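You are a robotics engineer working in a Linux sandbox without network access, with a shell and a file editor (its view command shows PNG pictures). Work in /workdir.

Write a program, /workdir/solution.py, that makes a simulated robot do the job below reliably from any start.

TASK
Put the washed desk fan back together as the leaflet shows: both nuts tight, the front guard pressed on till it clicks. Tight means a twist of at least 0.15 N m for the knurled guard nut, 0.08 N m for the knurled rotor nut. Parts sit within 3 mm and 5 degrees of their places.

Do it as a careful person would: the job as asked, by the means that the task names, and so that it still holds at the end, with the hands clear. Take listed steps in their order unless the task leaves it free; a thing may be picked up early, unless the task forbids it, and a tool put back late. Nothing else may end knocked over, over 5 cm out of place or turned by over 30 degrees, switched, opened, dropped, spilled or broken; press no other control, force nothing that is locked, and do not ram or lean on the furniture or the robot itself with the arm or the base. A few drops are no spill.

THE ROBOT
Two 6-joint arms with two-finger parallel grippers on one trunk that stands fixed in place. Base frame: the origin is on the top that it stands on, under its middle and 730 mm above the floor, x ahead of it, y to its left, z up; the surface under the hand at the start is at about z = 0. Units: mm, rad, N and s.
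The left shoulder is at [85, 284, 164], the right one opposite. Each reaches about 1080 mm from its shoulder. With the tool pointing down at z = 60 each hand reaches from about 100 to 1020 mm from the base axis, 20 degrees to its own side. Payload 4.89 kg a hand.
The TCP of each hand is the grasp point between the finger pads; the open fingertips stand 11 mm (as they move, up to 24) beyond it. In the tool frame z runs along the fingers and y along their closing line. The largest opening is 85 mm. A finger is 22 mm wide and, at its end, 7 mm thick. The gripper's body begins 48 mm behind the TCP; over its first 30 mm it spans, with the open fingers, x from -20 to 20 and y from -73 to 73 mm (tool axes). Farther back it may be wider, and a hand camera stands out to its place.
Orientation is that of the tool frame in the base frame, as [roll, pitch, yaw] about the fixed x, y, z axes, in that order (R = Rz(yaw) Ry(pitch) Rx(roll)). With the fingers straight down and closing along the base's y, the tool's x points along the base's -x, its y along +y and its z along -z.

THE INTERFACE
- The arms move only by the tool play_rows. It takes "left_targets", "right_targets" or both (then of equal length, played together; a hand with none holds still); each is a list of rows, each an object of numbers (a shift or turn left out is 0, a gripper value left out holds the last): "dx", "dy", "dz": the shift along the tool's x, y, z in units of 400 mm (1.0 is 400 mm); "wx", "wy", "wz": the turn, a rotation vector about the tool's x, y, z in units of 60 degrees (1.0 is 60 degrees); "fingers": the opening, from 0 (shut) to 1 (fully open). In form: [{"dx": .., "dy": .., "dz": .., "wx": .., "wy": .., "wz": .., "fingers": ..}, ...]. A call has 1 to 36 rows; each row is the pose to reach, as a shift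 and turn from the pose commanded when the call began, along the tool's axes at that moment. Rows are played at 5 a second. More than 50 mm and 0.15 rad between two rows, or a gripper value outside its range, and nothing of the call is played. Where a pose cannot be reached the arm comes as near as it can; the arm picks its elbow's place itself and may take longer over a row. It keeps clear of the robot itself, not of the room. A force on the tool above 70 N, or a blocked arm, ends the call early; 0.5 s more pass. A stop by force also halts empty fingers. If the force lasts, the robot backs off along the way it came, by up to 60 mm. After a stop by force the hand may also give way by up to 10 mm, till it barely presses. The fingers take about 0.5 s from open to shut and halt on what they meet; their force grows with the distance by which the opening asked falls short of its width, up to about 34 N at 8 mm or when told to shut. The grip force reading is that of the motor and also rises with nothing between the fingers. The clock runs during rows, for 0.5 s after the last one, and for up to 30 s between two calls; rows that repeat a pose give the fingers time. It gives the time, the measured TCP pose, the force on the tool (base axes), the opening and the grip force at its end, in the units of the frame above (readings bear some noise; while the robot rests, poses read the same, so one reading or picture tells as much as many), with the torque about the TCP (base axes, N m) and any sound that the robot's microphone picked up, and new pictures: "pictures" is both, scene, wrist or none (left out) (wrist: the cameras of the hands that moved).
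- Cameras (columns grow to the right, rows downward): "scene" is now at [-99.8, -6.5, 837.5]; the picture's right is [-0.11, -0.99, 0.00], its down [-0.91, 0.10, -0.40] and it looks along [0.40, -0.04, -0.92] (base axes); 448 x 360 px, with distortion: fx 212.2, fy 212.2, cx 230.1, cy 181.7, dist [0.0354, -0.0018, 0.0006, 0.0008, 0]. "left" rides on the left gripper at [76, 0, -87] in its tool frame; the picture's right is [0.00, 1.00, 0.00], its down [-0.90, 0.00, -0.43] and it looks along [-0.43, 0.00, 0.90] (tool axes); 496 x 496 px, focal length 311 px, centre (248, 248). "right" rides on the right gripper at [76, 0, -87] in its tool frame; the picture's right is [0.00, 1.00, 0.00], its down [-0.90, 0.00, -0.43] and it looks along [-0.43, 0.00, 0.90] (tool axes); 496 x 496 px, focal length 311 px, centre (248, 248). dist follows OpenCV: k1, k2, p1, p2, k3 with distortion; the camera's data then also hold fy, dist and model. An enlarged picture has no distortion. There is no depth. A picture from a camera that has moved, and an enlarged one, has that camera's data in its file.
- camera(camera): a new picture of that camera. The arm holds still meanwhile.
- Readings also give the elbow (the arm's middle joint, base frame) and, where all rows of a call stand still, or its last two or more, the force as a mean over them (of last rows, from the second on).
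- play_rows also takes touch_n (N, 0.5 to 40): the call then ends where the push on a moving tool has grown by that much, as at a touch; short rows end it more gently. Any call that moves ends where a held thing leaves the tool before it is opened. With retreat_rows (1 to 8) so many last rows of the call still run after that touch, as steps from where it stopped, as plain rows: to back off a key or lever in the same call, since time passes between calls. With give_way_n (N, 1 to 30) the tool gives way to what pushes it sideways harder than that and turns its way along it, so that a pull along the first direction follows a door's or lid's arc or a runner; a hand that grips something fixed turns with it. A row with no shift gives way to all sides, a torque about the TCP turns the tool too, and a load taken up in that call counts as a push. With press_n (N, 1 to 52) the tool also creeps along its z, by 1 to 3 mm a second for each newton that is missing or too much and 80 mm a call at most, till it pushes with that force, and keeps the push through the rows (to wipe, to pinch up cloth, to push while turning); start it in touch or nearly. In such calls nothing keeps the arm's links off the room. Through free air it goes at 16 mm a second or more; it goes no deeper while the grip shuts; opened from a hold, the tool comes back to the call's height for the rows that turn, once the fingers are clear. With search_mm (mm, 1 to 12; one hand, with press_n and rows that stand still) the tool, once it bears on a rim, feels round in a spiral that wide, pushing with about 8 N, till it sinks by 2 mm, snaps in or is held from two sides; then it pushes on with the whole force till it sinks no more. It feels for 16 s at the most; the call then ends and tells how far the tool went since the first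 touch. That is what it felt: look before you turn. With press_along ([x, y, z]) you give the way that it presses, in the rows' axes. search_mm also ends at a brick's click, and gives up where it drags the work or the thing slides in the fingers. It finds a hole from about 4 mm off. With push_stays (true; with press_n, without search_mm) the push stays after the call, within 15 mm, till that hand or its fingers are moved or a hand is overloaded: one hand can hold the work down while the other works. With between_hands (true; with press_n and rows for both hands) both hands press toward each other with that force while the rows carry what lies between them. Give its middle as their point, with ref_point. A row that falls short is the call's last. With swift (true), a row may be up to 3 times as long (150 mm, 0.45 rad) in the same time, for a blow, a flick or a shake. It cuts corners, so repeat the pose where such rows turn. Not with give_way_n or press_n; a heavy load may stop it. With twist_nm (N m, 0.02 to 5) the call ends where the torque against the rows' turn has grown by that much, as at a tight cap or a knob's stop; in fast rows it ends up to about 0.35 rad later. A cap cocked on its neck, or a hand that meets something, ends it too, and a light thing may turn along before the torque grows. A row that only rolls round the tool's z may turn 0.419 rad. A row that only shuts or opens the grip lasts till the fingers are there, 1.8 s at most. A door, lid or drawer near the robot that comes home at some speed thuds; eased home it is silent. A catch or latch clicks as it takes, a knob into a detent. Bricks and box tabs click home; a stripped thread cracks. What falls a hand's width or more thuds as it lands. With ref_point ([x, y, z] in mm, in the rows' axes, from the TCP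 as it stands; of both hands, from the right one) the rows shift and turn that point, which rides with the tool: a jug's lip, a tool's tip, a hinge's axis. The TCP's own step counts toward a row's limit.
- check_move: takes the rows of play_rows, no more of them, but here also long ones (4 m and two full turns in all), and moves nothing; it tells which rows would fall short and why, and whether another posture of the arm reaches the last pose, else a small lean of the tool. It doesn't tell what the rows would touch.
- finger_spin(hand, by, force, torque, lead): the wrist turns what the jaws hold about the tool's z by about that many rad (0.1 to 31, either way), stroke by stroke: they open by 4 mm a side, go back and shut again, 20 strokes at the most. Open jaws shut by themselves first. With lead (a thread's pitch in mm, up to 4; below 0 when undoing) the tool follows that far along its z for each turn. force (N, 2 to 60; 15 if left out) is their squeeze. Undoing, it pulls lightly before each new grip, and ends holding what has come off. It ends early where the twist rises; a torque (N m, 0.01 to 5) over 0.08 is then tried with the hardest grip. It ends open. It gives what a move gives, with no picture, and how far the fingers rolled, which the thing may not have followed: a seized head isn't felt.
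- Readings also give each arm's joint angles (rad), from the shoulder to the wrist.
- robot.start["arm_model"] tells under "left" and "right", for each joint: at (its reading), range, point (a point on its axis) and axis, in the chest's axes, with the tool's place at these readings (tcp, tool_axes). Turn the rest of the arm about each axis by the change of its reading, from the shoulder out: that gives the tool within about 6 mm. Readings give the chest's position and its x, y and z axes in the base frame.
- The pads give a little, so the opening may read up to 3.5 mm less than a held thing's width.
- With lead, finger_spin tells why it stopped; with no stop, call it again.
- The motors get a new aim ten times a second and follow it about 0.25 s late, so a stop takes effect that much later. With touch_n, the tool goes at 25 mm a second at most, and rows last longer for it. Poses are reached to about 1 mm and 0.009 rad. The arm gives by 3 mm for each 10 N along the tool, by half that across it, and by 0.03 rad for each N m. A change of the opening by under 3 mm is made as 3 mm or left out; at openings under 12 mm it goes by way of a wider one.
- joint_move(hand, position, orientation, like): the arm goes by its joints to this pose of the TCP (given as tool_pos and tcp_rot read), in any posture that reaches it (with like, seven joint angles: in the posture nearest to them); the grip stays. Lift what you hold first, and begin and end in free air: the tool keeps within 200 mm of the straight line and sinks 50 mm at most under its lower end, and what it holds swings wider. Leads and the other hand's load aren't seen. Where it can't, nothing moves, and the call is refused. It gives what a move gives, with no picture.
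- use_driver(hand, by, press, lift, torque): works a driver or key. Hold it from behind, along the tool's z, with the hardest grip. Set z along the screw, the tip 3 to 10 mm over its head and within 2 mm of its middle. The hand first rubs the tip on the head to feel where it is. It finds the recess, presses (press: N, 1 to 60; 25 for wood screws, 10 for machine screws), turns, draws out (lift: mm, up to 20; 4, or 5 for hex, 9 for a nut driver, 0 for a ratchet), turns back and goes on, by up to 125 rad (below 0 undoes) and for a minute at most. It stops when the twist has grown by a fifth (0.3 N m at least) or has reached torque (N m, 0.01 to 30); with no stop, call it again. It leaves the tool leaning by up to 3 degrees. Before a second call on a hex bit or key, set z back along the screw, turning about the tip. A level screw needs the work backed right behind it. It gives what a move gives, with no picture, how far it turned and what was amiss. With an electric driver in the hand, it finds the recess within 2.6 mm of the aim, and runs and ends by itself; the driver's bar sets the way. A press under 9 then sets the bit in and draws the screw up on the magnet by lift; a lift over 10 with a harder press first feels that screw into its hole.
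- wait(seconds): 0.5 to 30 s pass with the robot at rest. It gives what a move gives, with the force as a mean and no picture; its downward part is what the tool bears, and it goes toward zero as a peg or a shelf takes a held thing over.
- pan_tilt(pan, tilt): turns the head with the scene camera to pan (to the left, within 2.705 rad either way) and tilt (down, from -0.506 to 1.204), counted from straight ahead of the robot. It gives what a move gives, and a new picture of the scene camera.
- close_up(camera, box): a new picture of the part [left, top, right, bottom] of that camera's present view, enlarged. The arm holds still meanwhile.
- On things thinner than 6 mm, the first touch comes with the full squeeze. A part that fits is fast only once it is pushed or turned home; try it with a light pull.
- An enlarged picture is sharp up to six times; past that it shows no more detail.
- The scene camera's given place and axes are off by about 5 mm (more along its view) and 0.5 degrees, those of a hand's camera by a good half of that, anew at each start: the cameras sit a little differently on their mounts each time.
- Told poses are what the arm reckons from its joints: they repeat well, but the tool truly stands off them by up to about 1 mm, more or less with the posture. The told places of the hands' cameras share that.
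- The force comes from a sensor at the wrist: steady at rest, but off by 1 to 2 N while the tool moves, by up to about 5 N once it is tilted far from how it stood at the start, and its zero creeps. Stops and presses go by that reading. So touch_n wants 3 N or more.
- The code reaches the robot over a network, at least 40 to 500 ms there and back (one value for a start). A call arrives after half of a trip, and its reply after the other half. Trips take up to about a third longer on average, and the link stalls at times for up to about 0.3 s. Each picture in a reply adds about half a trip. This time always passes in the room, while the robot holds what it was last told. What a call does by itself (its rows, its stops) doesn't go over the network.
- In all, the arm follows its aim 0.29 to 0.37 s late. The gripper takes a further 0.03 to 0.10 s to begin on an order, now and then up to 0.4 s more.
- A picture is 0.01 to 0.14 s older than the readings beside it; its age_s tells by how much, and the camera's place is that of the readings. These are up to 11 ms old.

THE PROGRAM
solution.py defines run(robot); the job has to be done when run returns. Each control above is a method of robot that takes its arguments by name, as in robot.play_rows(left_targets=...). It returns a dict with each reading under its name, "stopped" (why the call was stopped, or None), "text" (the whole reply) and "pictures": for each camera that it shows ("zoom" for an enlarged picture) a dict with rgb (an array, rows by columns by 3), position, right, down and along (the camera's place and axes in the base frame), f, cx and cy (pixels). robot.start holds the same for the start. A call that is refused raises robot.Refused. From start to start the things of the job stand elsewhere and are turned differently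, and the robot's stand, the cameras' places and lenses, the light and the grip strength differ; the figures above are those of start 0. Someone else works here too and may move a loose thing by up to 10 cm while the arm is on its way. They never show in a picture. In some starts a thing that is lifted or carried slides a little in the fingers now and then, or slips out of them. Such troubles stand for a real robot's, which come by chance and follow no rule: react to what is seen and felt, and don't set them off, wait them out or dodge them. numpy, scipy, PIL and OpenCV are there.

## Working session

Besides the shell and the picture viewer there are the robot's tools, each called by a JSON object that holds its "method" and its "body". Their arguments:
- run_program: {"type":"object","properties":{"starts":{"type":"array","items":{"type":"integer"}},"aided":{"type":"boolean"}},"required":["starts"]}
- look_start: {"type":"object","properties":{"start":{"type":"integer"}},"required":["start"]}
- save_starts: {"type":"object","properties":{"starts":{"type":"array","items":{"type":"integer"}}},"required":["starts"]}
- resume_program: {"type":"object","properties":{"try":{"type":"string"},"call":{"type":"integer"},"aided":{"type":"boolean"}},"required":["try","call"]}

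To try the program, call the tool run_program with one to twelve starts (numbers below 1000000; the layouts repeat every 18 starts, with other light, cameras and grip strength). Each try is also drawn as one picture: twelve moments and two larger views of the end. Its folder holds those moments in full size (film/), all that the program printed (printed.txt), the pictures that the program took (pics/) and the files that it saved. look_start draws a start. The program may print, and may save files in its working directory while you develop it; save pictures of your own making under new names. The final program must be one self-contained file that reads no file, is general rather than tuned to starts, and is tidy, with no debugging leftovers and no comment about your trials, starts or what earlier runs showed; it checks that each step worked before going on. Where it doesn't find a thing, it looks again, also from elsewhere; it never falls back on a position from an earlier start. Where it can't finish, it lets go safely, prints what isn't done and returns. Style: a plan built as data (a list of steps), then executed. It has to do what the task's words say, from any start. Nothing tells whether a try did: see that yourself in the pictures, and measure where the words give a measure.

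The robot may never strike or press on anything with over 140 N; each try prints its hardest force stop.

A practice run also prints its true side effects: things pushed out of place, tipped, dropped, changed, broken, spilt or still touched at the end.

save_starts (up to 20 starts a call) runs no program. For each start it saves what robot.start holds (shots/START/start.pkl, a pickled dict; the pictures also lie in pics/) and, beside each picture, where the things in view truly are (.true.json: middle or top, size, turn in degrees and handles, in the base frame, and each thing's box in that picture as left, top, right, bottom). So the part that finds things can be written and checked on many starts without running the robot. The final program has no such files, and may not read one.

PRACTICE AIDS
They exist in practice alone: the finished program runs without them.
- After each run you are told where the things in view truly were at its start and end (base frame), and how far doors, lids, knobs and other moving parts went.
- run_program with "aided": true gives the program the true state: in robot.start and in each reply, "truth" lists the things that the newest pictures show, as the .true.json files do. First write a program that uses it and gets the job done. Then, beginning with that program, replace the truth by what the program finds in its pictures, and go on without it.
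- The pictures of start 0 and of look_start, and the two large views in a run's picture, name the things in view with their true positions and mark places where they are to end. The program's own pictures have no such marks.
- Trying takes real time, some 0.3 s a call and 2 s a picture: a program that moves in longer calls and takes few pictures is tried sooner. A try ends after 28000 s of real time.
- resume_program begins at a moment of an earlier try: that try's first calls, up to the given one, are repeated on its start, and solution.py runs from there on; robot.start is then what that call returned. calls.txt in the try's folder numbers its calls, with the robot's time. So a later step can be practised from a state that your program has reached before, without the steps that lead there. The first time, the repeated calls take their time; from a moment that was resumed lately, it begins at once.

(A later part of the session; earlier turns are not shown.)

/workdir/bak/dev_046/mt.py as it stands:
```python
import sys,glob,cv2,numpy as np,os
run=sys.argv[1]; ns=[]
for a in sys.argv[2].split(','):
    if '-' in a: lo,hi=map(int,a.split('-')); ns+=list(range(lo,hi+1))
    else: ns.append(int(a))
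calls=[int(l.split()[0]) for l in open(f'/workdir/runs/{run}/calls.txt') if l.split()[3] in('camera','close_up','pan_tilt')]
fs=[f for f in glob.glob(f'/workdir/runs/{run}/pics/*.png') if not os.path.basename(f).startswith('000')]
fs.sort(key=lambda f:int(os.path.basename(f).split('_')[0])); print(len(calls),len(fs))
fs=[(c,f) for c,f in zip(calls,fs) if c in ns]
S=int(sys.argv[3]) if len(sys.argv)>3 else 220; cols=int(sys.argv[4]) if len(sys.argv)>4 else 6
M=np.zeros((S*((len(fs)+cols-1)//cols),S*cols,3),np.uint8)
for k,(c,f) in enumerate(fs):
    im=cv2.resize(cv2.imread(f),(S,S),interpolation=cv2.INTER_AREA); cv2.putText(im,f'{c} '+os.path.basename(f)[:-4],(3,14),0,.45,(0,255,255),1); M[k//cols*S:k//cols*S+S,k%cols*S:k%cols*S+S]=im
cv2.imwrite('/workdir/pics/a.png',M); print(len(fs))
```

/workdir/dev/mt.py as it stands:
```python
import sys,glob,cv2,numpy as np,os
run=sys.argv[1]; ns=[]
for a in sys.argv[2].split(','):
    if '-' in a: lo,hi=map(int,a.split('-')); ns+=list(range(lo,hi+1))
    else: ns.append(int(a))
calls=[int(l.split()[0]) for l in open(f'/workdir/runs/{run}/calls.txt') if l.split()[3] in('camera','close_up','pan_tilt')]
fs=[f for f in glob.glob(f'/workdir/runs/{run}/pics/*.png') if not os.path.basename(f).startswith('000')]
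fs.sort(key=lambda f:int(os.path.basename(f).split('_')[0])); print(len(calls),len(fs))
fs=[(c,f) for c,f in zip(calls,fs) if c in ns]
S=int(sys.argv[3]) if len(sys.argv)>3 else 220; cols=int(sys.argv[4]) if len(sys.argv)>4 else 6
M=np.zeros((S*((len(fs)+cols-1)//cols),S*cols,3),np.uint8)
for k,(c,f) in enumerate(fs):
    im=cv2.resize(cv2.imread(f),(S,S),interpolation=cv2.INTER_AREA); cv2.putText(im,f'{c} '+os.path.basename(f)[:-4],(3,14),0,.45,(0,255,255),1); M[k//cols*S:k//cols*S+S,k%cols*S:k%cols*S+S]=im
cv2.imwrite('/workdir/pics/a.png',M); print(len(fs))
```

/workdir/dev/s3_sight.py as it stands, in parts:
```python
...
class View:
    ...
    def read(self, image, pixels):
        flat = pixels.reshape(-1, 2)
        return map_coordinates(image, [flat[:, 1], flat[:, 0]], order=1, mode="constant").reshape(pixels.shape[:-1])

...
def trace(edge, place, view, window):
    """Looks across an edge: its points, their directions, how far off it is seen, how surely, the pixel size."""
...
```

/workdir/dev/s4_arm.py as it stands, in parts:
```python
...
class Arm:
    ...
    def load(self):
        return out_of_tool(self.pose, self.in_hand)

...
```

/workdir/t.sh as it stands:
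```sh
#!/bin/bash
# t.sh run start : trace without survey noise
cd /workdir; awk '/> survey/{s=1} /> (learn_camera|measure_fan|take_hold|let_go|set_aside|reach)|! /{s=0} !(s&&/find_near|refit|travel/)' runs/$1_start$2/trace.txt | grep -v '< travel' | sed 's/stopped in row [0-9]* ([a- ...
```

{"method": "run_program", "body": {"starts": [101,102,103,104,105,106,107,108,109,110,111,112], "aided": true}}

```text
start 101: the program ran to its end; ended at 1004 s after 431 calls; force stops 0; side effects: none; picture: runs/049_start101/film.png
truly, at the start (base frame, mm): desk fan stand middle [256.0, 64.0, 83.0], turned 177.0 degrees; white back guard middle [185.0, 237.0, 20.0], turned -92.0 degrees; fan rotor middle [299.0, -370.0, 13.0], turned 175.0 degrees; knurled rotor nut middle [267.0, 386.0, 10.0], turned -75.0 degrees; blue front guard middle [172.0, -139.0, 30.0], turned -99.0 degrees; leaflet middle [461.0, 255.0, 133.0], turned -95.0 degrees; domino middle [540.0, -195.0, 4.0], turned -20.0 degrees; domino middle [500.0, -150.0, 4.0], turned -69.0 degrees; domino middle [555.0, -135.0, 4.0], turned -104.0 degrees; domino middle [480.0, -215.0, 4.0], turned 10.0 degrees; domino middle [555.0, -260.0, 4.0], turned 5.0 degrees; domino middle [495.0, -80.0, 4.0], turned -122.0 degrees; domino middle [550.0, -65.0, 4.0], turned -82.0 degrees; pack of cards middle [530.0, -330.0, 10.0], turned -78.0 degrees; harmonica middle [440.0, -365.0, 11.0], turned -98.0 degrees; nail brush middle [495.0, 555.0, 17.0], turned -10.0 degrees
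truly, at the end (base frame, mm): desk fan stand middle [252.0, 69.0, 83.0], turned 177.0 degrees; white back guard middle [252.0, 68.0, 125.0], turned -137.0 degrees; fan rotor middle [249.0, 62.0, 140.0], turned -110.0 degrees; knurled guard nut middle [252.0, 69.0, 114.0], turned -38.0 degrees; knurled rotor nut middle [252.0, 69.0, 163.0], turned -134.0 degrees; blue front guard middle [252.0, 68.0, 168.0], turned -84.0 degrees; leaflet middle [461.0, 255.0, 133.0], turned -95.0 degrees; harmonica middle [440.0, -365.0, 11.0], turned -98.0 degrees; stand fan plug middle [599.0, -640.0, 190.0], turned -90.0 degrees; succulent middle [525.0, -450.0, 53.0], turned -90.0 degrees
The fan is together.
sim time 1003.8 calls 431

start 102: the program ran to its end; ended at 1052 s after 410 calls; force stops 0; side effects: none; picture: runs/049_start102/film.png
truly, at the start (base frame, mm): desk fan stand middle [355.0, 61.0, 83.0], turned -106.0 degrees; white back guard middle [257.0, 256.0, 20.0], turned -91.0 degrees; fan rotor middle [290.0, -368.0, 13.0], turned 136.0 degrees; knurled guard nut middle [268.0, 391.0, 7.0], turned -62.0 degrees; knurled rotor nut middle [378.0, 419.0, 10.0], turned -68.0 degrees; blue front guard middle [300.0, -139.0, 30.0], turned -85.0 degrees; leaflet middle [566.0, 242.0, 133.0], turned -89.0 degrees; domino middle [600.0, -150.0, 4.0], turned -69.0 degrees; domino middle [580.0, -215.0, 4.0], turned 10.0 degrees; domino middle [595.0, -80.0, 4.0], turned -122.0 degrees; domino middle [640.0, -195.0, 4.0], turned -20.0 degrees; domino middle [655.0, -135.0, 4.0], turned -104.0 degrees; domino middle [650.0, -65.0, 4.0], turned -82.0 degrees; domino middle [655.0, -260.0, 4.0], turned 5.0 degrees; pack of cards middle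 [630.0, -330.0, 10.0], turned -78.0 degrees; harmonica middle [540.0, -365.0, 11.0], turned -98.0 degrees
truly, at the end (base frame, mm): desk fan stand middle [352.0, 64.0, 83.0], turned -107.0 degrees; white back guard middle [352.0, 63.0, 125.0], turned -136.0 degrees; fan rotor middle [346.0, 60.0, 140.0], turned -149.0 degrees; knurled guard nut middle [352.0, 64.0, 114.0], turned -139.0 degrees; knurled rotor nut middle [352.0, 64.0, 163.0], turned -128.0 degrees; blue front guard middle [352.0, 63.0, 168.0], turned -55.0 degrees; leaflet middle [566.0, 242.0, 133.0], turned -89.0 degrees
The fan is together.
sim time 1051.3 calls 410

start 103: the program ran to its end; ended at 944 s after 442 calls; force stops 0; side effects: none; picture: runs/049_start103/film.png
truly, at the start (base frame, mm): desk fan stand middle [315.0, 53.0, 83.0], turned -79.0 degrees; white back guard middle [234.0, 263.0, 20.0], turned -94.0 degrees; fan rotor middle [314.0, -345.0, 13.0], turned -113.0 degrees; knurled guard nut middle [302.0, 404.0, 7.0], turned 165.0 degrees; knurled rotor nut middle [392.0, 419.0, 10.0], turned -78.0 degrees; blue front guard middle [279.0, -136.0, 30.0], turned -1.0 degrees; leaflet middle [529.0, 274.0, 133.0], turned -90.0 degrees; domino middle [580.0, -215.0, 4.0], turned 10.0 degrees; domino middle [600.0, -150.0, 4.0], turned -69.0 degrees; domino middle [595.0, -80.0, 4.0], turned -122.0 degrees; domino middle [640.0, -195.0, 4.0], turned -20.0 degrees; domino middle [655.0, -135.0, 4.0], turned -104.0 degrees; domino middle [655.0, -260.0, 4.0], turned 5.0 degrees; domino middle [650.0, -65.0, 4.0], turned -82.0 degrees; pack of cards middle [630.0, -330.0, 10.0], turned -78.0 degrees; harmonica middle [540.0, -365.0, 11.0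], turned -98.0 degrees
truly, at the end (base frame, mm): desk fan stand middle [310.0, 58.0, 83.0], turned -80.0 degrees; white back guard middle [310.0, 57.0, 125.0], turned -142.0 degrees; fan rotor middle [315.0, 52.0, 140.0], turned -51.0 degrees; knurled guard nut middle [310.0, 58.0, 114.0], turned 77.0 degrees; knurled rotor nut middle [310.0, 58.0, 163.0], turned -137.0 degrees; blue front guard middle [310.0, 57.0, 168.0], turned 29.0 degrees; leaflet middle [529.0, 274.0, 133.0], turned -90.0 degrees
The fan is together.
sim time 944.4 calls 442

start 104: the program ran to its end; ended at 1097 s after 436 calls; force stops 0; side effects: none; picture: runs/049_start104/film.png
truly, at the start (base frame, mm): desk fan stand middle [290.0, 103.0, 83.0], turned -84.0 degrees; white back guard middle [233.0, 303.0, 20.0], turned -89.0 degrees; fan rotor middle [244.0, -348.0, 13.0], turned -3.0 degrees; knurled guard nut middle [245.0, 432.0, 7.0], turned 8.0 degrees; knurled rotor nut middle [329.0, 477.0, 10.0], turned -122.0 degrees; blue front guard middle [184.0, -108.0, 30.0], turned -72.0 degrees; leaflet middle [504.0, 285.0, 133.0], turned -94.0 degrees; domino middle [545.0, -30.0, 4.0], turned -122.0 degrees; domino middle [550.0, -100.0, 4.0], turned -69.0 degrees; domino middle [600.0, -15.0, 4.0], turned -82.0 degrees; domino middle [605.0, -85.0, 4.0], turned -104.0 degrees; domino middle [530.0, -165.0, 4.0], turned 10.0 degrees; domino middle [590.0, -145.0, 4.0], turned -20.0 degrees; domino middle [605.0, -210.0, 4.0], turned 5.0 degrees; pack of cards middle [580.0, -280.0, 10.0], turned -78.0 degrees; harmonica middle [490.0, -315.0, 11.0], turned -98.0 degrees
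truly, at the end (base frame, mm): desk fan stand middle [286.0, 105.0, 83.0], turned -83.0 degrees; white back guard middle [286.0, 105.0, 125.0], turned -148.0 degrees; fan rotor middle [288.0, 111.0, 140.0], turned 73.0 degrees; knurled guard nut middle [286.0, 105.0, 114.0], turned -51.0 degrees; knurled rotor nut middle [286.0, 105.0, 163.0], turned 164.0 degrees; blue front guard middle [286.0, 105.0, 168.0], turned -57.0 degrees; leaflet middle [504.0, 285.0, 133.0], turned -94.0 degrees; stand fan plug middle [649.0, -590.0, 190.0], turned -90.0 degrees; harmonica middle [490.0, -315.0, 11.0], turned -98.0 degrees
The fan is together.
sim time 1096.5 calls 436

start 105: the program ran to its end; ended at 938 s after 465 calls; force stops 0; side effects: none; picture: runs/049_start105/film.png
truly, at the start (base frame, mm): desk fan stand middle [380.0, -6.0, 83.0], turned -89.0 degrees; white back guard middle [335.0, 210.0, 20.0], turned -92.0 degrees; fan rotor middle [341.0, -449.0, 13.0], turned 180.0 degrees; knurled guard nut middle [198.0, 329.0, 7.0], turned -61.0 degrees; knurled rotor nut middle [399.0, 378.0, 10.0], turned -102.0 degrees; blue front guard middle [363.0, -219.0, 30.0], turned -103.0 degrees; leaflet middle [613.0, 216.0, 133.0], turned -93.0 degrees; domino middle [630.0, -265.0, 4.0], turned 10.0 degrees; domino middle [650.0, -200.0, 4.0], turned -69.0 degrees; nail brush middle [645.0, 505.0, 17.0], turned -10.0 degrees; domino middle [645.0, -130.0, 4.0], turned -122.0 degrees; domino middle [690.0, -245.0, 4.0], turned -20.0 degrees; domino middle [705.0, -185.0, 4.0], turned -104.0 degrees; domino middle [700.0, -115.0, 4.0], turned -82.0 degrees; harmonica middle [590.0, -415.0, 11.0], turned -98.0 degrees; domino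 middle [705.0, -310.0, 4.0], turned 5.0 degrees
truly, at the end (base frame, mm): desk fan stand middle [375.0, -3.0, 83.0], turned -90.0 degrees; white back guard middle [375.0, -3.0, 125.0], turned -125.0 degrees; fan rotor middle [374.0, -9.0, 140.0], turned -105.0 degrees; knurled guard nut middle [375.0, -3.0, 114.0], turned -102.0 degrees; knurled rotor nut middle [375.0, -3.0, 163.0], turned -161.0 degrees; blue front guard middle [375.0, -3.0, 168.0], turned -73.0 degrees; leaflet middle [613.0, 216.0, 133.0], turned -93.0 degrees
The fan is together.
sim time 938.1 calls 465

start 106: the program ran to its end; ended at 957 s after 405 calls; force stops 0; side effects: none; picture: runs/049_start106/film.png
truly, at the start (base frame, mm): desk fan stand middle [328.0, 10.0, 83.0], turned 81.0 degrees; white back guard middle [343.0, 206.0, 20.0], turned -88.0 degrees; fan rotor middle [423.0, -383.0, 13.0], turned 73.0 degrees; knurled guard nut middle [222.0, 347.0, 7.0], turned -118.0 degrees; knurled rotor nut middle [440.0, 351.0, 10.0], turned -82.0 degrees; blue front guard middle [317.0, -182.0, 30.0], turned -83.0 degrees; leaflet middle [601.0, 184.0, 133.0], turned -98.0 degrees; domino middle [630.0, -265.0, 4.0], turned 10.0 degrees; domino middle [650.0, -200.0, 4.0], turned -69.0 degrees; domino middle [645.0, -130.0, 4.0], turned -122.0 degrees; nail brush middle [645.0, 505.0, 17.0], turned -10.0 degrees; domino middle [690.0, -245.0, 4.0], turned -20.0 degrees; domino middle [705.0, -185.0, 4.0], turned -104.0 degrees; domino middle [700.0, -115.0, 4.0], turned -82.0 degrees; harmonica middle [590.0, -415.0, 11.0], turned -98.0 degrees; domino middle [705.0, -310.0, 4.0], turned 5.0 degrees
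truly, at the end (base frame, mm): desk fan stand middle [325.0, 13.0, 83.0], turned 83.0 degrees; white back guard middle [325.0, 13.0, 125.0], turned -116.0 degrees; fan rotor middle [319.0, 18.0, 140.0], turned 134.0 degrees; knurled guard nut middle [325.0, 13.0, 114.0], turned 142.0 degrees; knurled rotor nut middle [325.0, 13.0, 163.0], turned -142.0 degrees; blue front guard middle [325.0, 13.0, 168.0], turned -53.0 degrees; leaflet middle [601.0, 184.0, 133.0], turned -98.0 degrees
The fan is together.
sim time 956.7 calls 405

start 107: the program ran to its end; ended at 1065 s after 508 calls; force stops 0; side effects: none; picture: runs/049_start107/film.png
truly, at the start (base frame, mm): desk fan stand middle [368.0, -11.0, 83.0], turned 144.0 degrees; white back guard middle [360.0, 199.0, 20.0], turned -82.0 degrees; fan rotor middle [442.0, -453.0, 13.0], turned -55.0 degrees; knurled guard nut middle [255.0, 343.0, 7.0], turned -66.0 degrees; knurled rotor nut middle [417.0, 358.0, 10.0], turned -48.0 degrees; blue front guard middle [440.0, -237.0, 30.0], turned 86.0 degrees; leaflet middle [613.0, 140.0, 133.0], turned -90.0 degrees; harmonica middle [590.0, -415.0, 11.0], turned -98.0 degrees; succulent middle [675.0, -500.0, 53.0], turned -90.0 degrees; pack of cards middle [680.0, -380.0, 10.0], turned -78.0 degrees; domino middle [630.0, -265.0, 4.0], turned 10.0 degrees; domino middle [705.0, -310.0, 4.0], turned 5.0 degrees; stand fan plug middle [749.0, -690.0, 190.0], turned -90.0 degrees; domino middle [690.0, -245.0, 4.0], turned -20.0 degrees; domino middle [650.0, -200.0, 4.0], turned -69.0 degrees; domino middle [705.0, -185.0, 4.0], turned -104.0 degrees
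truly, at the end (base frame, mm): desk fan stand middle [362.0, -6.0, 83.0], turned 144.0 degrees; white back guard middle [362.0, -6.0, 125.0], turned -110.0 degrees; fan rotor middle [369.0, -6.0, 140.0], turned 4.0 degrees; knurled guard nut middle [362.0, -6.0, 114.0], turned -126.0 degrees; knurled rotor nut middle [362.0, -6.0, 163.0], turned 120.0 degrees; blue front guard middle [362.0, -6.0, 168.0], turned 119.0 degrees
rotor nut: the rotor nut left the fingers
The fan is together.
sim time 1065.2 calls 508

start 108: the program ran to its end; ended at 984 s after 490 calls; force stops 0; side effects: none; picture: runs/049_start108/film.png
truly, at the start (base frame, mm): desk fan stand middle [326.0, 62.0, 83.0], turned 120.0 degrees; white back guard middle [265.0, 250.0, 20.0], turned -90.0 degrees; fan rotor middle [215.0, -360.0, 13.0], turned -164.0 degrees; knurled guard nut middle [119.0, 276.0, 7.0], turned -124.0 degrees; knurled rotor nut middle [269.0, 405.0, 10.0], turned 94.0 degrees; blue front guard middle [234.0, -133.0, 30.0], turned -90.0 degrees; leaflet middle [524.0, 255.0, 133.0], turned -90.0 degrees; domino middle [545.0, -80.0, 4.0], turned -122.0 degrees; domino middle [550.0, -150.0, 4.0], turned -69.0 degrees; domino middle [600.0, -65.0, 4.0], turned -82.0 degrees; domino middle [530.0, -215.0, 4.0], turned 10.0 degrees; domino middle [605.0, -135.0, 4.0], turned -104.0 degrees; domino middle [590.0, -195.0, 4.0], turned -20.0 degrees; domino middle [605.0, -260.0, 4.0], turned 5.0 degrees; nail brush middle [545.0, 555.0, 17.0], turned -10.0 degrees
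truly, at the end (base frame, mm): desk fan stand middle [321.0, 63.0, 83.0], turned 121.0 degrees; white back guard middle [321.0, 64.0, 125.0], turned -135.0 degrees; fan rotor middle [319.0, 57.0, 140.0], turned -104.0 degrees; knurled guard nut middle [321.0, 63.0, 114.0], turned -107.0 degrees; knurled rotor nut middle [321.0, 63.0, 163.0], turned 20.0 degrees; blue front guard middle [321.0, 64.0, 168.0], turned -75.0 degrees; leaflet middle [524.0, 255.0, 133.0], turned -90.0 degrees; harmonica middle [490.0, -365.0, 11.0], turned -98.0 degrees
front guard: the right arm fell short
The fan is together.
sim time 983.8 calls 490

start 109: the program ran to its end; ended at 1016 s after 421 calls; force stops 0; side effects: none; picture: runs/049_start109/film.png
truly, at the start (base frame, mm): desk fan stand middle [260.0, 127.0, 83.0], turned -93.0 degrees; white back guard middle [225.0, 305.0, 20.0], turned -84.0 degrees; fan rotor middle [137.0, -270.0, 13.0], turned -94.0 degrees; knurled guard nut middle [197.0, 496.0, 7.0], turned -61.0 degrees; knurled rotor nut middle [279.0, 487.0, 10.0], turned -4.0 degrees; blue front guard middle [269.0, -68.0, 30.0], turned -96.0 degrees; leaflet middle [519.0, 254.0, 133.0], turned -86.0 degrees; nail brush middle [545.0, 605.0, 17.0], turned -10.0 degrees; domino middle [545.0, -30.0, 4.0], turned -122.0 degrees; domino middle [600.0, -15.0, 4.0], turned -82.0 degrees; domino middle [550.0, -100.0, 4.0], turned -69.0 degrees
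truly, at the end (base frame, mm): desk fan stand middle [256.0, 129.0, 83.0], turned -93.0 degrees; white back guard middle [256.0, 129.0, 125.0], turned -130.0 degrees; fan rotor middle [259.0, 123.0, 140.0], turned -63.0 degrees; knurled guard nut middle [256.0, 129.0, 114.0], turned -162.0 degrees; knurled rotor nut middle [256.0, 129.0, 163.0], turned -93.0 degrees; blue front guard middle [256.0, 129.0, 168.0], turned -66.0 degrees; leaflet middle [519.0, 254.0, 133.0], turned -86.0 degrees; stand fan plug middle [649.0, -590.0, 190.0], turned -90.0 degrees; harmonica middle [490.0, -315.0, 11.0], turned -98.0 degrees
The fan is together.
sim time 1015.6 calls 421

start 110: the program ran to its end; ended at 920 s after 432 calls; force stops 0; side effects: none; picture: runs/049_start110/film.png
truly, at the start (base frame, mm): desk fan stand middle [323.0, 64.0, 83.0], turned -90.0 degrees; white back guard middle [290.0, 245.0, 20.0], turned -87.0 degrees; fan rotor middle [382.0, -373.0, 13.0], turned -24.0 degrees; knurled rotor nut middle [370.0, 433.0, 10.0], turned -60.0 degrees; blue front guard middle [328.0, -142.0, 30.0], turned -114.0 degrees; leaflet middle [525.0, 265.0, 133.0], turned -89.0 degrees; domino middle [600.0, -150.0, 4.0], turned -69.0 degrees; domino middle [580.0, -215.0, 4.0], turned 10.0 degrees; domino middle [595.0, -80.0, 4.0], turned -122.0 degrees; domino middle [640.0, -195.0, 4.0], turned -20.0 degrees; domino middle [655.0, -135.0, 4.0], turned -104.0 degrees; domino middle [650.0, -65.0, 4.0], turned -82.0 degrees; domino middle [655.0, -260.0, 4.0], turned 5.0 degrees; pack of cards middle [630.0, -330.0, 10.0], turned -78.0 degrees; harmonica middle [540.0, -365.0, 11.0], turned -98.0 degrees; succulent middle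 [625.0, -450.0, 53.0], turned -90.0 degrees
truly, at the end (base frame, mm): desk fan stand middle [319.0, 68.0, 83.0], turned -90.0 degrees; white back guard middle [319.0, 69.0, 125.0], turned -133.0 degrees; fan rotor middle [325.0, 72.0, 140.0], turned 39.0 degrees; knurled guard nut middle [319.0, 68.0, 114.0], turned -60.0 degrees; knurled rotor nut middle [319.0, 68.0, 163.0], turned -121.0 degrees; blue front guard middle [319.0, 69.0, 168.0], turned -84.0 degrees; leaflet middle [525.0, 265.0, 133.0], turned -89.0 degrees
The fan is together.
sim time 920.1 calls 432

start 111: the program ran to its end; ended at 927 s after 477 calls; force stops 0; side effects: none; picture: runs/049_start111/film.png
truly, at the start (base frame, mm): desk fan stand middle [215.0, 7.0, 83.0], turned -88.0 degrees; white back guard middle [272.0, 208.0, 20.0], turned -90.0 degrees; fan rotor middle [214.0, -400.0, 13.0], turned -101.0 degrees; knurled guard nut middle [112.0, 230.0, 7.0], turned -118.0 degrees; knurled rotor nut middle [293.0, 381.0, 10.0], turned -19.0 degrees; blue front guard middle [307.0, -182.0, 30.0], turned -90.0 degrees; leaflet middle [485.0, 160.0, 133.0], turned -92.0 degrees; domino middle [530.0, -265.0, 4.0], turned 10.0 degrees; domino middle [550.0, -200.0, 4.0], turned -69.0 degrees; domino middle [590.0, -245.0, 4.0], turned -20.0 degrees; domino middle [605.0, -185.0, 4.0], turned -104.0 degrees; domino middle [545.0, -130.0, 4.0], turned -122.0 degrees; domino middle [605.0, -310.0, 4.0], turned 5.0 degrees; pack of cards middle [580.0, -380.0, 10.0], turned -78.0 degrees; domino middle [600.0, -115.0, 4.0], turned -82.0 degrees; harmonica middle [490.0, -415.0, 11.0], turned -98.0 degrees
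truly, at the end (base frame, mm): desk fan stand middle [211.0, 13.0, 83.0], turned -89.0 degrees; white back guard middle [211.0, 12.0, 125.0], turned -140.0 degrees; fan rotor middle [217.0, 10.0, 140.0], turned -20.0 degrees; knurled guard nut middle [211.0, 13.0, 114.0], turned -146.0 degrees; knurled rotor nut middle [211.0, 13.0, 163.0], turned -89.0 degrees; blue front guard middle [211.0, 12.0, 168.0], turned -45.0 degrees; leaflet middle [485.0, 160.0, 133.0], turned -92.0 degrees
rotor: the rotor left the fingers
The fan is together.
sim time 927.1 calls 477

start 112: the program ran to its end; ended at 1660 s after 821 calls; force stops 0; side effects: none; picture: runs/049_start112/film.png
truly, at the start (base frame, mm): desk fan stand middle [209.0, -51.0, 83.0], turned 174.0 degrees; white back guard middle [195.0, 150.0, 20.0], turned -75.0 degrees; knurled guard nut middle [250.0, 327.0, 7.0], turned -81.0 degrees; knurled rotor nut middle [361.0, 295.0, 10.0], turned -147.0 degrees; blue front guard middle [260.0, -248.0, 30.0], turned -87.0 degrees; succulent middle [575.0, -550.0, 53.0], turned -90.0 degrees; pack of cards middle [580.0, -430.0, 10.0], turned -78.0 degrees; leaflet middle [506.0, 199.0, 133.0], turned -90.0 degrees; harmonica middle [490.0, -465.0, 11.0], turned -98.0 degrees; domino middle [605.0, -360.0, 4.0], turned 5.0 degrees; domino middle [530.0, -315.0, 4.0], turned 10.0 degrees; domino middle [590.0, -295.0, 4.0], turned -20.0 degrees; domino middle [600.0, -165.0, 4.0], turned -82.0 degrees; domino middle [550.0, -250.0, 4.0], turned -69.0 degrees; domino middle [545.0, -180.0, 4.0], turned -122.0 degrees; domino middle [605.0, -235.0, 4.0], turned -104.0 degrees
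truly, at the end (base frame, mm): desk fan stand middle [204.0, -41.0, 83.0], turned 177.0 degrees; white back guard middle [204.0, -41.0, 125.0], turned -98.0 degrees; fan rotor middle [211.0, -40.0, 140.0], turned 11.0 degrees; knurled guard nut middle [204.0, -41.0, 114.0], turned -142.0 degrees; knurled rotor nut middle [204.0, -41.0, 163.0], turned -121.0 degrees; blue front guard middle [204.0, -41.0, 168.0], turned -36.0 degrees; leaflet middle [506.0, 199.0, 133.0], turned -90.0 degrees
guard nut: the guard nut left the fingers
rotor: the rotor left the fingers
rotor nut: the rotor nut does not go on
front guard: the front guard left the fingers
The fan is together.
sim time 1659.7 calls 821
```

```bash
cd /workdir; grep -B14 -A3 -m1 "fell short" runs/049_start108/trace.txt | sed 's/  */ /g' | cut -c1-190; echo ======; ./t.sh 049 112 175 | grep -v find_near | grep -B42 -A3 -m1 "does not go on"
```

```text
[398 t869] > carry right [321.8 64.7 139. ] 195
[400 t874] < travel right [321.4 64.4 263.4] lean 0 yaw -12 
[402 t874] < find_near front guard [321.7 65.8 195.8] 0.5deg s0.80 d0.34 T[322. 65. 195.] tilt 0 yaw -75.0
[402 t874] < measure_load in hand [-0.7 -0. 68.4] [0.3 0.2] open 42.5 
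[406 t878] < find_near front guard [322.3 64.2 154.2] 0.6deg s0.80 d0.42 T[323. 64. 154.] tilt 0 yaw -75.0
[406 t878] < measure_load in hand [-0.6 0.3 68.4] [0.3 0.2] open 42.5 
[409 t883] > lower right front guard
[410 t885] stop stopped in row 9 (right hand): the force on the tool changed by as muc [320.7 64.5 207.6] [0.7, -0.2, 0.5] yaw 167.7
[412 t885] < find_near front guard [321.5 65. 139.5] 0.6deg s0.80 d0.42 T[322. 65. 139.] tilt 0 yaw -75.0
[412 t885] < measure_load in hand [-0.8 0.4 68.4] [0.3 0.2] open 42.5 
[412 t885] > press_home right front guard
[412 t885] > press right
[414 t890] > press right
[415 t892] HEARD snap
[416 t893] ! press the right arm fell short
[416 t893] ! press_home the right arm fell short
[416 t893] ! attempt the right arm fell short
[416 t893] > let_go 
======
[349 t697] < measure_load in hand [-0.6 0.4 41.1] [-0.2 0.7] open 35.7 
[349 t697] > put_on right rotor
[349 t697] > carry right [206.3 -43.8 127. ] 187
[352 t703] < measure_load in hand [-0.5 -0.2 41.1] [-0.2 0.7] open 35.7 
[355 t707] < measure_load in hand [-0.4 0.1 41.1] [-0.2 0.7] open 35.7 
[358 t712] > lower right rotor
[359 t717] stop stopped in row 23 (right hand): the force on the tool changed by as mu [206.2 -45. 168.5] [0.2, 0.5, 1.8] yaw -168.0
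[360 t717] < measure_load in hand [-0.5 -0.1 41.1] [-0.2 0.7] open 35.7 
[360 t717] > release right rotor [206.9 -44.5 127.4] 0.2deg
[362 t721] > check right rotor
[370 t734] > attempt rotor nut
[370 t734] STATE 5
[370 t734] > survey rotor nut
[382 t742] > measure_fan left rotor nut
[392 t765] > take_hold left rotor nut
[397 t774] < refit rotor nut [360.5 294.5 0. ] 0.0deg s0.91 d0.10 T[361. 295. 0.] tilt 0 yaw -147.0 
[399 t778] < refit rotor nut [360.7 294.7 0. ] 0.0deg s0.93 d0.11 T[361. 295. 0.] tilt 0 yaw -147.0 
[401 t781] > lift left
[403 t783] < measure_load in hand [ 0.7 -0.1 27.5] [0.3 0.1] open 30.9 
[403 t783] > put_on left rotor nut
[403 t783] > carry left [205.9 -45. 161. ] 187
[406 t790] < measure_load in hand [ 4.8 -0.4 14.7] [27.5 -0.9] open 30.9 
[409 t794] < measure_load in hand [ 4.8 -0.6 14.7] [27.5 -0.9] open 30.9 
[412 t799] > lower left rotor nut
[413 t800] stop TOUCH [215. -51.7 181.4] [0.0, 1.2, 0.6] yaw 138.6
[414 t800] < measure_load in hand [ 4.3 -0.5 14.7] [27.5 -0.9] open 30.9 
[414 t800] > press left
[417 t806] stop TOUCH [214.7 -51.4 181.5] [3.0, -2.5, 0.0] yaw 138.5
[418 t806] < measure_load in hand [ 4.1 -0.7 14.7] [27.5 -0.9] open 30.9 
[418 t806] > press left
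[421 t827] stop TOUCH [210.8 -44.7 183.6] [2.6, -2.3, -1.5] yaw 138.4
[422 t827] < measure_load in hand [ 4.4 -0.7 14.7] [27.5 -0.9] open 30.9 
[424 t829] < measure_load in hand [ 4.6 -0.4 14.7] [27.5 -0.9] open 30.9 
[427 t834] > lower left rotor nut
[428 t835] stop TOUCH [214. -50.8 181.5] [-0.9, 4.4, 0.9] yaw 138.7
[429 t835] < measure_load in hand [ 4.4 -0.6 14.7] [27.5 -0.9] open 30.9 
[429 t835] > press left
[432 t841] stop TOUCH [213.3 -50. 181. ] [0.2, 4.6, 1.5] yaw 138.7
[433 t841] < measure_load in hand [ 4.5 -0.6 14.7] [27.5 -0.9] open 30.9 
[433 t841] > press left
[436 t862] stop TOUCH [207.2 -46.2 183.4] [4.6, -1.3, -1.3] yaw 138.9
[437 t862] < measure_load in hand [ 4.3 -0.5 14.7] [27.5 -0.9] open 30.9 
[438 t864] ! attempt the rotor nut does not go on
[438 t864] > let_go 
[440 t865] > lift left
[441 t867] stop TOUCH [206.2 -45.1 191. ] [0.3, 0.5, -1.0] yaw 139.5
```

```bash
cd /workdir; grep -A28 -m1 "press the right arm fell short" runs/049_start108/trace.txt | sed 's/  */ /g' | cut -c1-170 | tail -24; python3 - <<'E'
import pickle
L=pickle.load(open('runs/049_start108/log.pkl','rb'))
for n,name,k,r in L[411:418]:
    print(n,name,{a:b for a,b in k.items() if 'targets' not in a and a!='tag'},len(k.get('right_targets',[])),r.get('right_tool_pos'),r.get('right_force'),r.get('stopped'),r.get('heard'))
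E
echo; grep "^\[40[3-9] " runs/049_start112/trace.txt | grep find_near| sed 's/  */ /g'; ./t.sh 049 112 175 | grep -v find_near | grep -A26 -m1 "does not go on" | tail -22; python3 dev/mt.py 049_start112 403-425 260 5
```

```text
[418 t894] > lift right
[419 t896] stop stopped in row 1 (right hand): the force on the tool changed by as muc [320.6 64.4 206.5] [-2.6, -2.4, -0.6] yaw 167.7
[419 t896] ! lift the front guard is caught on the fan
[423 t903] < travel right [ 370. -350. 440.] lean 18 yaw -0 
[423 t903] > attempt front guard
[423 t903] STATE 5
[423 t903] > survey front guard
[426 t906] < travel right [ 370. -350. 440.] lean 18 yaw -0 
[430 t906] < find_near stand [322.1 47.9 0. ] 0.0deg s0.23 d0.63 T[321. 63. 0.] tilt 0 yaw 121.0
[430 t906] < refit stand [322.1 47.9 0. ] 0.0deg s0.23 d0.63 T[321. 63. 0.] tilt 0 yaw 121.0 
[432 t906] < find_near stand [321.8 50.3 0. ] 0.0deg s0.41 d0.57 T[321. 63. 0.] tilt 0 yaw 121.0
[432 t906] < refit stand [321.8 50.3 0. ] 0.0deg s0.41 d0.57 T[321. 63. 0.] tilt 0 yaw 121.0 
[434 t906] < find_near front guard [ 586.9 -336.3 -0. ] 0.0deg s0.20 d0.73 T[321. 64. 138.] tilt 0 yaw -75.0
[434 t906] < find_near front guard [ 586.9 -336.3 -0. ] 0.0deg s0.20 d0.73 T[321. 64. 138.] tilt 0 yaw -75.0
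[434 t906] < find_near front guard [ 589.6 -338.6 59. ] 180.0deg s0.17 d0.81 T[321. 64. 138.] tilt 0 yaw -75.0
[434 t906] < refit front guard [ 586.9 -336.3 -0. ] 0.0deg s0.20 d0.73 T[321. 64. 138.] tilt 0 yaw -75.0 
[436 t906] < find_near front guard [ 540.8 -347. -0. ] 0.0deg s0.20 d0.77 T[321. 64. 138.] tilt 0 yaw -75.0
[436 t906] < find_near front guard [ 540.8 -347. -0. ] 0.0deg s0.20 d0.77 T[321. 64. 138.] tilt 0 yaw -75.0
[436 t906] < find_near front guard [ 542.4 -348.7 59. ] 180.0deg s0.13 d0.82 T[321. 64. 138.] tilt 0 yaw -75.0
[436 t906] < refit front guard [ 540.8 -347. -0. ] 0.0deg s0.20 d0.77 T[321. 64. 138.] tilt 0 yaw -75.0 
[438 t906] < find_near front guard [ 544.7 -363.1 -0. ] 0.0deg s0.16 d0.79 T[321. 64. 138.] tilt 0 yaw -75.0
[438 t906] < find_near front guard [ 544.7 -363.1 -0. ] 0.0deg s0.16 d0.79 T[321. 64. 138.] tilt 0 yaw -75.0
[438 t906] < find_near front guard [ 558.9 -358. 59. ] 180.0deg s0.15 d0.72 T[321. 64. 138.] tilt 0 yaw -75.0
[438 t906] < refit front guard [ 544.7 -363.1 -0. ] 0.0deg s0.16 d0.79 T[321. 64. 138.] tilt 0 yaw -75.0 
412 close_up {'camera': 'right', 'box': [164, 221, 334, 391]} 0 None None None None
413 play_rows {'press_n': 22} 8 [321.1, 64.9, 207.3] [-1.3, -3.2, 20.9] None None
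414 play_rows {} 2 [321.2, 64.8, 207.5] [-1.3, -2.5, 7.7] None None
415 play_rows {'press_n': 32} 8 [321.3, 64.5, 206.6] [-4.5, -6.7, 33.6] None snap
416 play_rows {} 2 [321.3, 64.4, 206.6] [-1.1, -2.2, 9.5] None None
417 check_move {} 0 None None None None
418 play_rows {} 0 [321.3, 64.4, 206.6] [-1.2, -2.0, 9.7] None None

[403 t783] < find_near rotor nut [359.7 294.4 35.8] 0.3deg s0.88 d0.13 T[360. 295. 35.] tilt 0 yaw -147.0
[406 t790] < find_near rotor nut [202.5 -42. 199.1] 28.5deg s0.96 d0.08 T[206. -44. 189.] tilt 0 yaw 153.0
[409 t794] < find_near rotor nut [206.4 -45.3 172. ] 0.7deg s0.98 d0.06 T[209. -47. 170.] tilt 28 yaw 155.0
[446 t876] > attempt rotor nut
[446 t876] STATE 6
[446 t876] > survey rotor nut
[457 t879] > find_on_fan rotor nut
[470 t906] < find_fallen rotor nut T[222. 12. 124.] tilt 90 yaw -18.0 
[481 t915] ! travel the left arm has no clear way
[487 t922] < refit stand [204.5 -41.1 0. ] 0.0deg s0.82 d0.42 T[204. -40. 0.] tilt 0 yaw 178.0 
[489 t922] < refit stand [204.7 -39.2 0. ] 0.0deg s0.80 d0.17 T[204. -40. 0.] tilt 0 yaw 178.0 
[489 t922] > reach_under_rotor rotor nut
[489 t922] > set_aside rotor
[491 t929] > take_hold right rotor
[496 t935] < refit rotor [205. -40. 127.] 0.0deg s0.74 d0.55 T[204.9 -40.4 127. ] tilt 0 yaw 41.0 
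[499 t938] < refit rotor [205. -39.9 127. ] 0.0deg s0.74 d0.56 T[204.9 -40.4 127. ] tilt 0 yaw 41.0 
[501 t941] < refit rotor [204.8 -39.9 127. ] 0.0deg s0.80 d0.54 T[204.9 -40.4 127. ] tilt 0 yaw 41.0 
[505 t947] > lift right
[507 t950] < measure_load in hand [-0.1 0.2 41.4] [-0.3 0.2] open 36.0 
[507 t950] > put_down right
[507 t950] > carry right [260. 180. 0.] 35
[510 t956] < measure_load in hand [ 0.4 0.1 41.4] [-0.3 0.2] open 36.0 
[512 t961] stop stopped in row 5 (right hand): the force on the tool changed by as muc [260.1 179.7 41.7] [-0.1, 0.1, 1.9] yaw -151.3
[513 t962] > release right rotor [259.8 180. 0. ] 0.0deg
[515 t966] > find_on_fan rotor nut
309 309
7
```

View /workdir/pics/a.png

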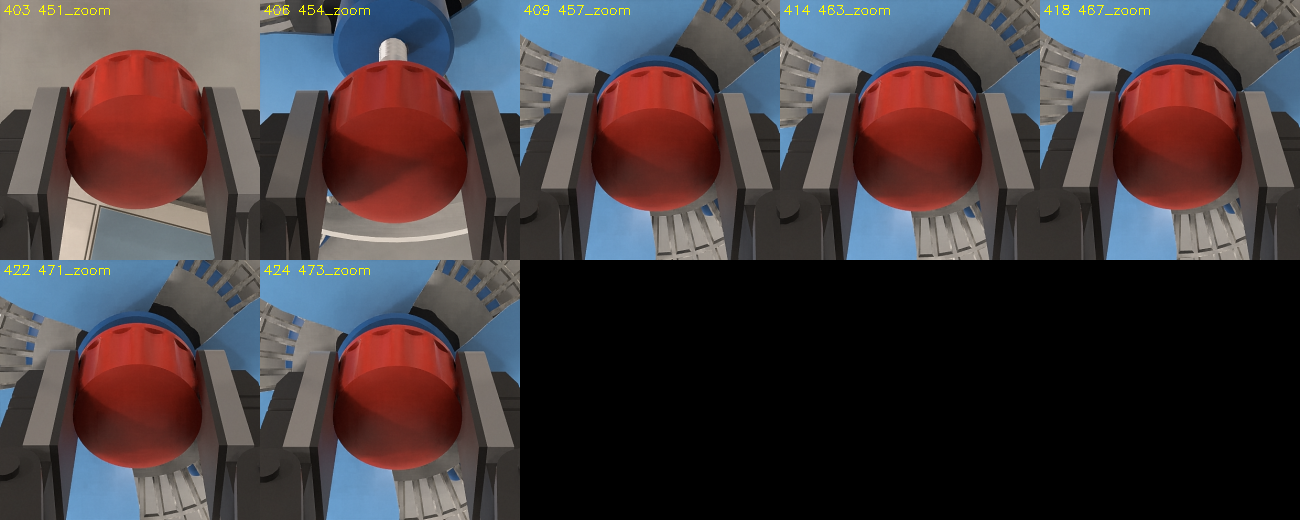

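```bash
cd /workdir; cat > dev/t69.py <<'E'
import re,glob,numpy as np
for f in sorted(glob.glob('runs/0[2-4]*/trace.txt')):
    L=open(f).read().split('\n'); prev=None
    for k,l in enumerate(L):
        if '> lift' in l: prev=None
        m=re.search(r'measure_load in hand \[([^\]]*)\] \[([^\]]*)\]',l)
        if not m: continue
        v=np.array((m[1]+' '+m[2]).split(),float)
        if prev is not None and (abs(v[3]-prev[3])>4 or abs(v[2]-prev[2])>1.5):
            print(f.split('/')[1],l.split()[0],(v-prev)[[0,2,3]].round(),re.sub(' +',' ',L[k-1].split('find_near')[-1])[:110])
        prev=v
E
python3 dev/t69.py | tail -50
```

```text
032_start64 [100 [ 1. -2. -0.]  back guard [207. 4.7 105.9] 0.3deg s0.62 d0.49 T[208. 5. 104.] tilt 1 yaw -134.0
032_start65 [98 [ 1. -2. -0.]  back guard [256.1 63.4 106. ] 0.6deg s0.56 d0.57 T[256. 64. 104.] tilt 1 yaw -167.0
032_start65 [316 [-2.  2.  0.]  guard nut [263.1 222.5 57.4] 91.1deg s0.80 d0.26 T[259. 221. 59.] tilt 90 yaw 120.0
034_start63 [478 [ 0.  4. -0.]  rotor [355.2 15.3 183.3] 0.5deg s0.87 d0.49 T[355.3 14.5 182. ] tilt 1 yaw -4.0
034_start66 [86 [ 2.  4. -1.]  back guard [353. 59.1 182. ] 0.5deg s0.68 d0.42 T[354. 59. 181.] tilt 1 yaw -138.0
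034_start66 [101 [ 1. -6.  1.]  back guard [354.9 61.3 106. ] 1.5deg s0.42 d0.55 T[356. 61. 101.] tilt 3 yaw -138.0
034_start66 [154 [-1. -5. -1.]  guard nut [322.5 281.1 39.8] 0.7deg s0.91 d0.11 T[323. 281. 40.] tilt 1 yaw -89.0
034_start66 [329 [-2.  6.  1.]  rotor [353.3 64.5 125.5] 0.6deg s0.82 d0.55 T[352. 64. 127.] tilt 0 yaw -153.0
034_start67 [454 [0. 6. 0.]  front guard [310.5 56.5 187.8] 0.4deg s0.78 d0.40 T[310. 56. 187.] tilt 0 yaw 31.0
034_start67 [502 [-0. -7. -0.]  front guard [311.5 56.4 139.3] 0.4deg s0.75 d0.29 T[311. 57. 139.] tilt 0 yaw 37.0
034_start69 [89 [-0.  2.  1.]  back guard [380.6 -5.1 185.5] 0.4deg s0.84 d0.35 T[380. -6. 185.] tilt 1 yaw -127.0
034_start69 [252 [ 0. -2.  0.]  guard nut [378.9 -5.9 189.4] 0.0deg s0.91 d0.12 T[379. -7. 189.] tilt 0 yaw -105.0
035_start72 [189 [ 0. -3.  0.]  back guard [324.1 62.9 105.4] 0.6deg s0.58 d0.53 T[325. 62. 104.] tilt 1 yaw -155.0
035_start73 [649 [ 0. -4.  9.]  rotor [257.4 127. 191.3] 9.1deg s0.49 d0.56 T[255.1 124.4 204. ] tilt 168 yaw -139.0
035_start78 [146 [ 1. -2. -0.]  back guard [232.5 -24.2 105. ] 0.4deg s0.61 d0.50 T[233. -25. 104.] tilt 0 yaw -158.0
037_start86 [88 [0. 6. 1.]  back guard [290.6 103.1 181.1] 0.7deg s0.55 d0.41 T[290. 103. 177.] tilt 3 yaw -138.0
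037_start86 [92 [ 0.  4. -1.]  back guard [289.6 102.6 122.7] 0.9deg s0.66 d0.40 T[289. 103. 116.] tilt 4 yaw -138.0
037_start86 [98 [ 1. -4.  0.]  back guard [289.3 103.5 105.7] 0.7deg s0.44 d0.63 T[290. 104. 103.] tilt 2 yaw -138.0
037_start86 [266 [ 0.  2. -0.]  rotor [284.2 107.6 185.2] 0.8deg s0.84 d0.53 T[285.2 107.6 184. ] tilt 0 yaw 74.0
040_start87 [61 [-1. 20. -0.]  rotor [ 266.2 -174.3 348.8] 91.2deg s0.72 d0.60 T[ 263.3 -161.8 355. ] tilt 92 yaw -161.0
040_start87 [90 [ 0.  3. -0.]  rotor [373.9 -2.1 184.2] 0.3deg s0.86 d0.50 T[374.1 -1.2 184. ] tilt 0 yaw -155.0
041_start74 [89 [ 2.  2. -0.]  front guard [ 265.8 -173.5 351. ] 89.2deg s0.70 d0.43 T[ 254. -146. 352.] tilt 89 yaw 23.0
041_start74 [111 [-3. 55.  0.]  front guard [ 265.1 -173.5 352.2] 89.8deg s0.72 d0.38 T[ 254. -146. 352.] tilt 89 yaw 23.0
042_start77 [111 [ 0. -2. -0.]  back guard [470. -84.2 105.8] 0.9deg s0.56 d0.52 T[471. -84. 103.] tilt 1 yaw -83.0
044_start63 [726 [0. 7. 0.]  front guard [351.5 13.1 188.9] 0.2deg s0.79 d0.33 T[352. 13. 187.] tilt 0 yaw -67.0
044_start68 [83 [ 0.  3. -1.]  back guard [290.9 102.4 184.5] 0.8deg s0.75 d0.34 T[291. 103. 183.] tilt 1 yaw -149.0
044_start68 [93 [ 0. -2.  0.]  back guard [290. 101.5 105.4] 0.9deg s0.71 d0.51 T[289. 102. 104.] tilt 1 yaw -149.0
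044_start68 [145 [-1. -4. -2.]  guard nut [321.2 299.5 38.7] 1.8deg s0.89 d0.12 T[320. 300. 37.] tilt 2 yaw -37.0
044_start68 [201 [-0. -2. -0.]  guard nut [290.3 101.8 188.3] 0.5deg s0.85 d0.15 T[290. 103. 188.] tilt 0 yaw -78.0
044_start68 [704 [ 1. -2. -0.]  rotor nut [286.4 106.8 164.6] 0.3deg s0.91 d0.11 T[286. 107. 163.] tilt 0 yaw 130.0
044_start69 [90 [-1.  3.  0.]  back guard [380.6 -4.1 184.2] 0.4deg s0.83 d0.36 T[380. -5. 183.] tilt 1 yaw -126.0
044_start69 [233 [-1. -2. -4.]  guard nut [380.9 -6. 117.9] 4.6deg s0.75 d0.23 T[381. -6. 117.] tilt 0 yaw -121.0
044_start69 [237 [-0.  2.  3.]  guard nut [380.6 -5.9 114.8] 1.5deg s0.70 d0.22 T[380. -6. 115.] tilt 0 yaw -121.0
045_start69 [178 [ 0. -4. -0.]  rotor nut [375.8 -2.4 191.7] 0.3deg s0.89 d0.12 T[376. -3. 191.] tilt 0 yaw -30.0
047_start72 [49 [ 2.  2. -1.]  rotor [297.1 260. 33.3] 1.4deg s0.90 d0.50 T[298.5 259.5 31. ] tilt 2 yaw -77.0
049_start101 [97 [ 1. -2. -0.]  back guard [256.5 63.8 106.1] 0.7deg s0.64 d0.57 T[256. 64. 104.] tilt 1 yaw -137.0
049_start103 [133 [ 0. -2. -0.]  back guard [313.9 53.1 120. ] 0.6deg s0.73 d0.42 T[315. 54. 118.] tilt 1 yaw -141.0
049_start103 [138 [ 1. -4. -0.]  back guard [313.3 52.6 121.7] 2.0deg s0.68 d0.39 T[315. 53. 114.] tilt 3 yaw -141.0
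049_start103 [143 [-0.  2. -0.]  back guard [313.8 51.3 107.5] 1.6deg s0.57 d0.60 T[315. 52. 103.] tilt 2 yaw -141.0
049_start104 [97 [ 0. -2. -0.]  back guard [290.2 103.2 105.6] 0.4deg s0.58 d0.71 T[290. 103. 104.] tilt 1 yaw -149.0
049_start107 [475 [1. 6. 0.]  front guard [361.5 -7.6 189.4] 0.8deg s0.78 d0.35 T[362. -7. 188.] tilt 0 yaw 119.0
049_start110 [96 [ 1. -2. -0.]  back guard [323.4 64.1 105.9] 0.6deg s0.56 d0.59 T[323. 64. 104.] tilt 1 yaw -133.0
049_start110 [318 [ 1. -3. -1.]  rotor nut [320.1 69.1 190.4] 1.0deg s0.92 d0.12 T[320. 69. 189.] tilt 1 yaw -121.0
049_start110 [326 [ 0. -4. -1.]  rotor nut [319.2 68. 161.7] 0.7deg s0.92 d0.12 T[320. 68. 161.] tilt 0 yaw -122.0
049_start110 [402 [-1.  3.  0.]  front guard [319.3 68.5 192.4] 0.2deg s0.75 d0.35 T[320. 68. 192.] tilt 0 yaw -84.0
049_start111 [97 [ 0. -2. -0.]  back guard [216.4 6.7 105.3] 0.2deg s0.69 d0.48 T[216. 6. 105.] tilt 0 yaw -138.0
049_start111 [446 [-1.  4.  1.]  front guard [209.8 13.1 190.8] 0.7deg s0.80 d0.37 T[210. 13. 190.] tilt 0 yaw -45.0
049_start112 [147 [ 3. -6.  4.]  guard nut [281.3 155.2 40.1] 4.0deg s0.89 d0.14 T[282. 155. 37.] tilt 4 yaw -111.0
049_start112 [406 [  4. -13.  27.]  rotor nut [202.5 -42. 199.1] 28.5deg s0.96 d0.08 T[206. -44. 189.] tilt 0 yaw 153.0
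049_start112 [558 [ 0. -2. -0.]  rotor nut [ 395.9 -429.6 52.5] 88.8deg s0.95 d0.20 T[ 400. -439. 52.] tilt 89 yaw -154.0
```

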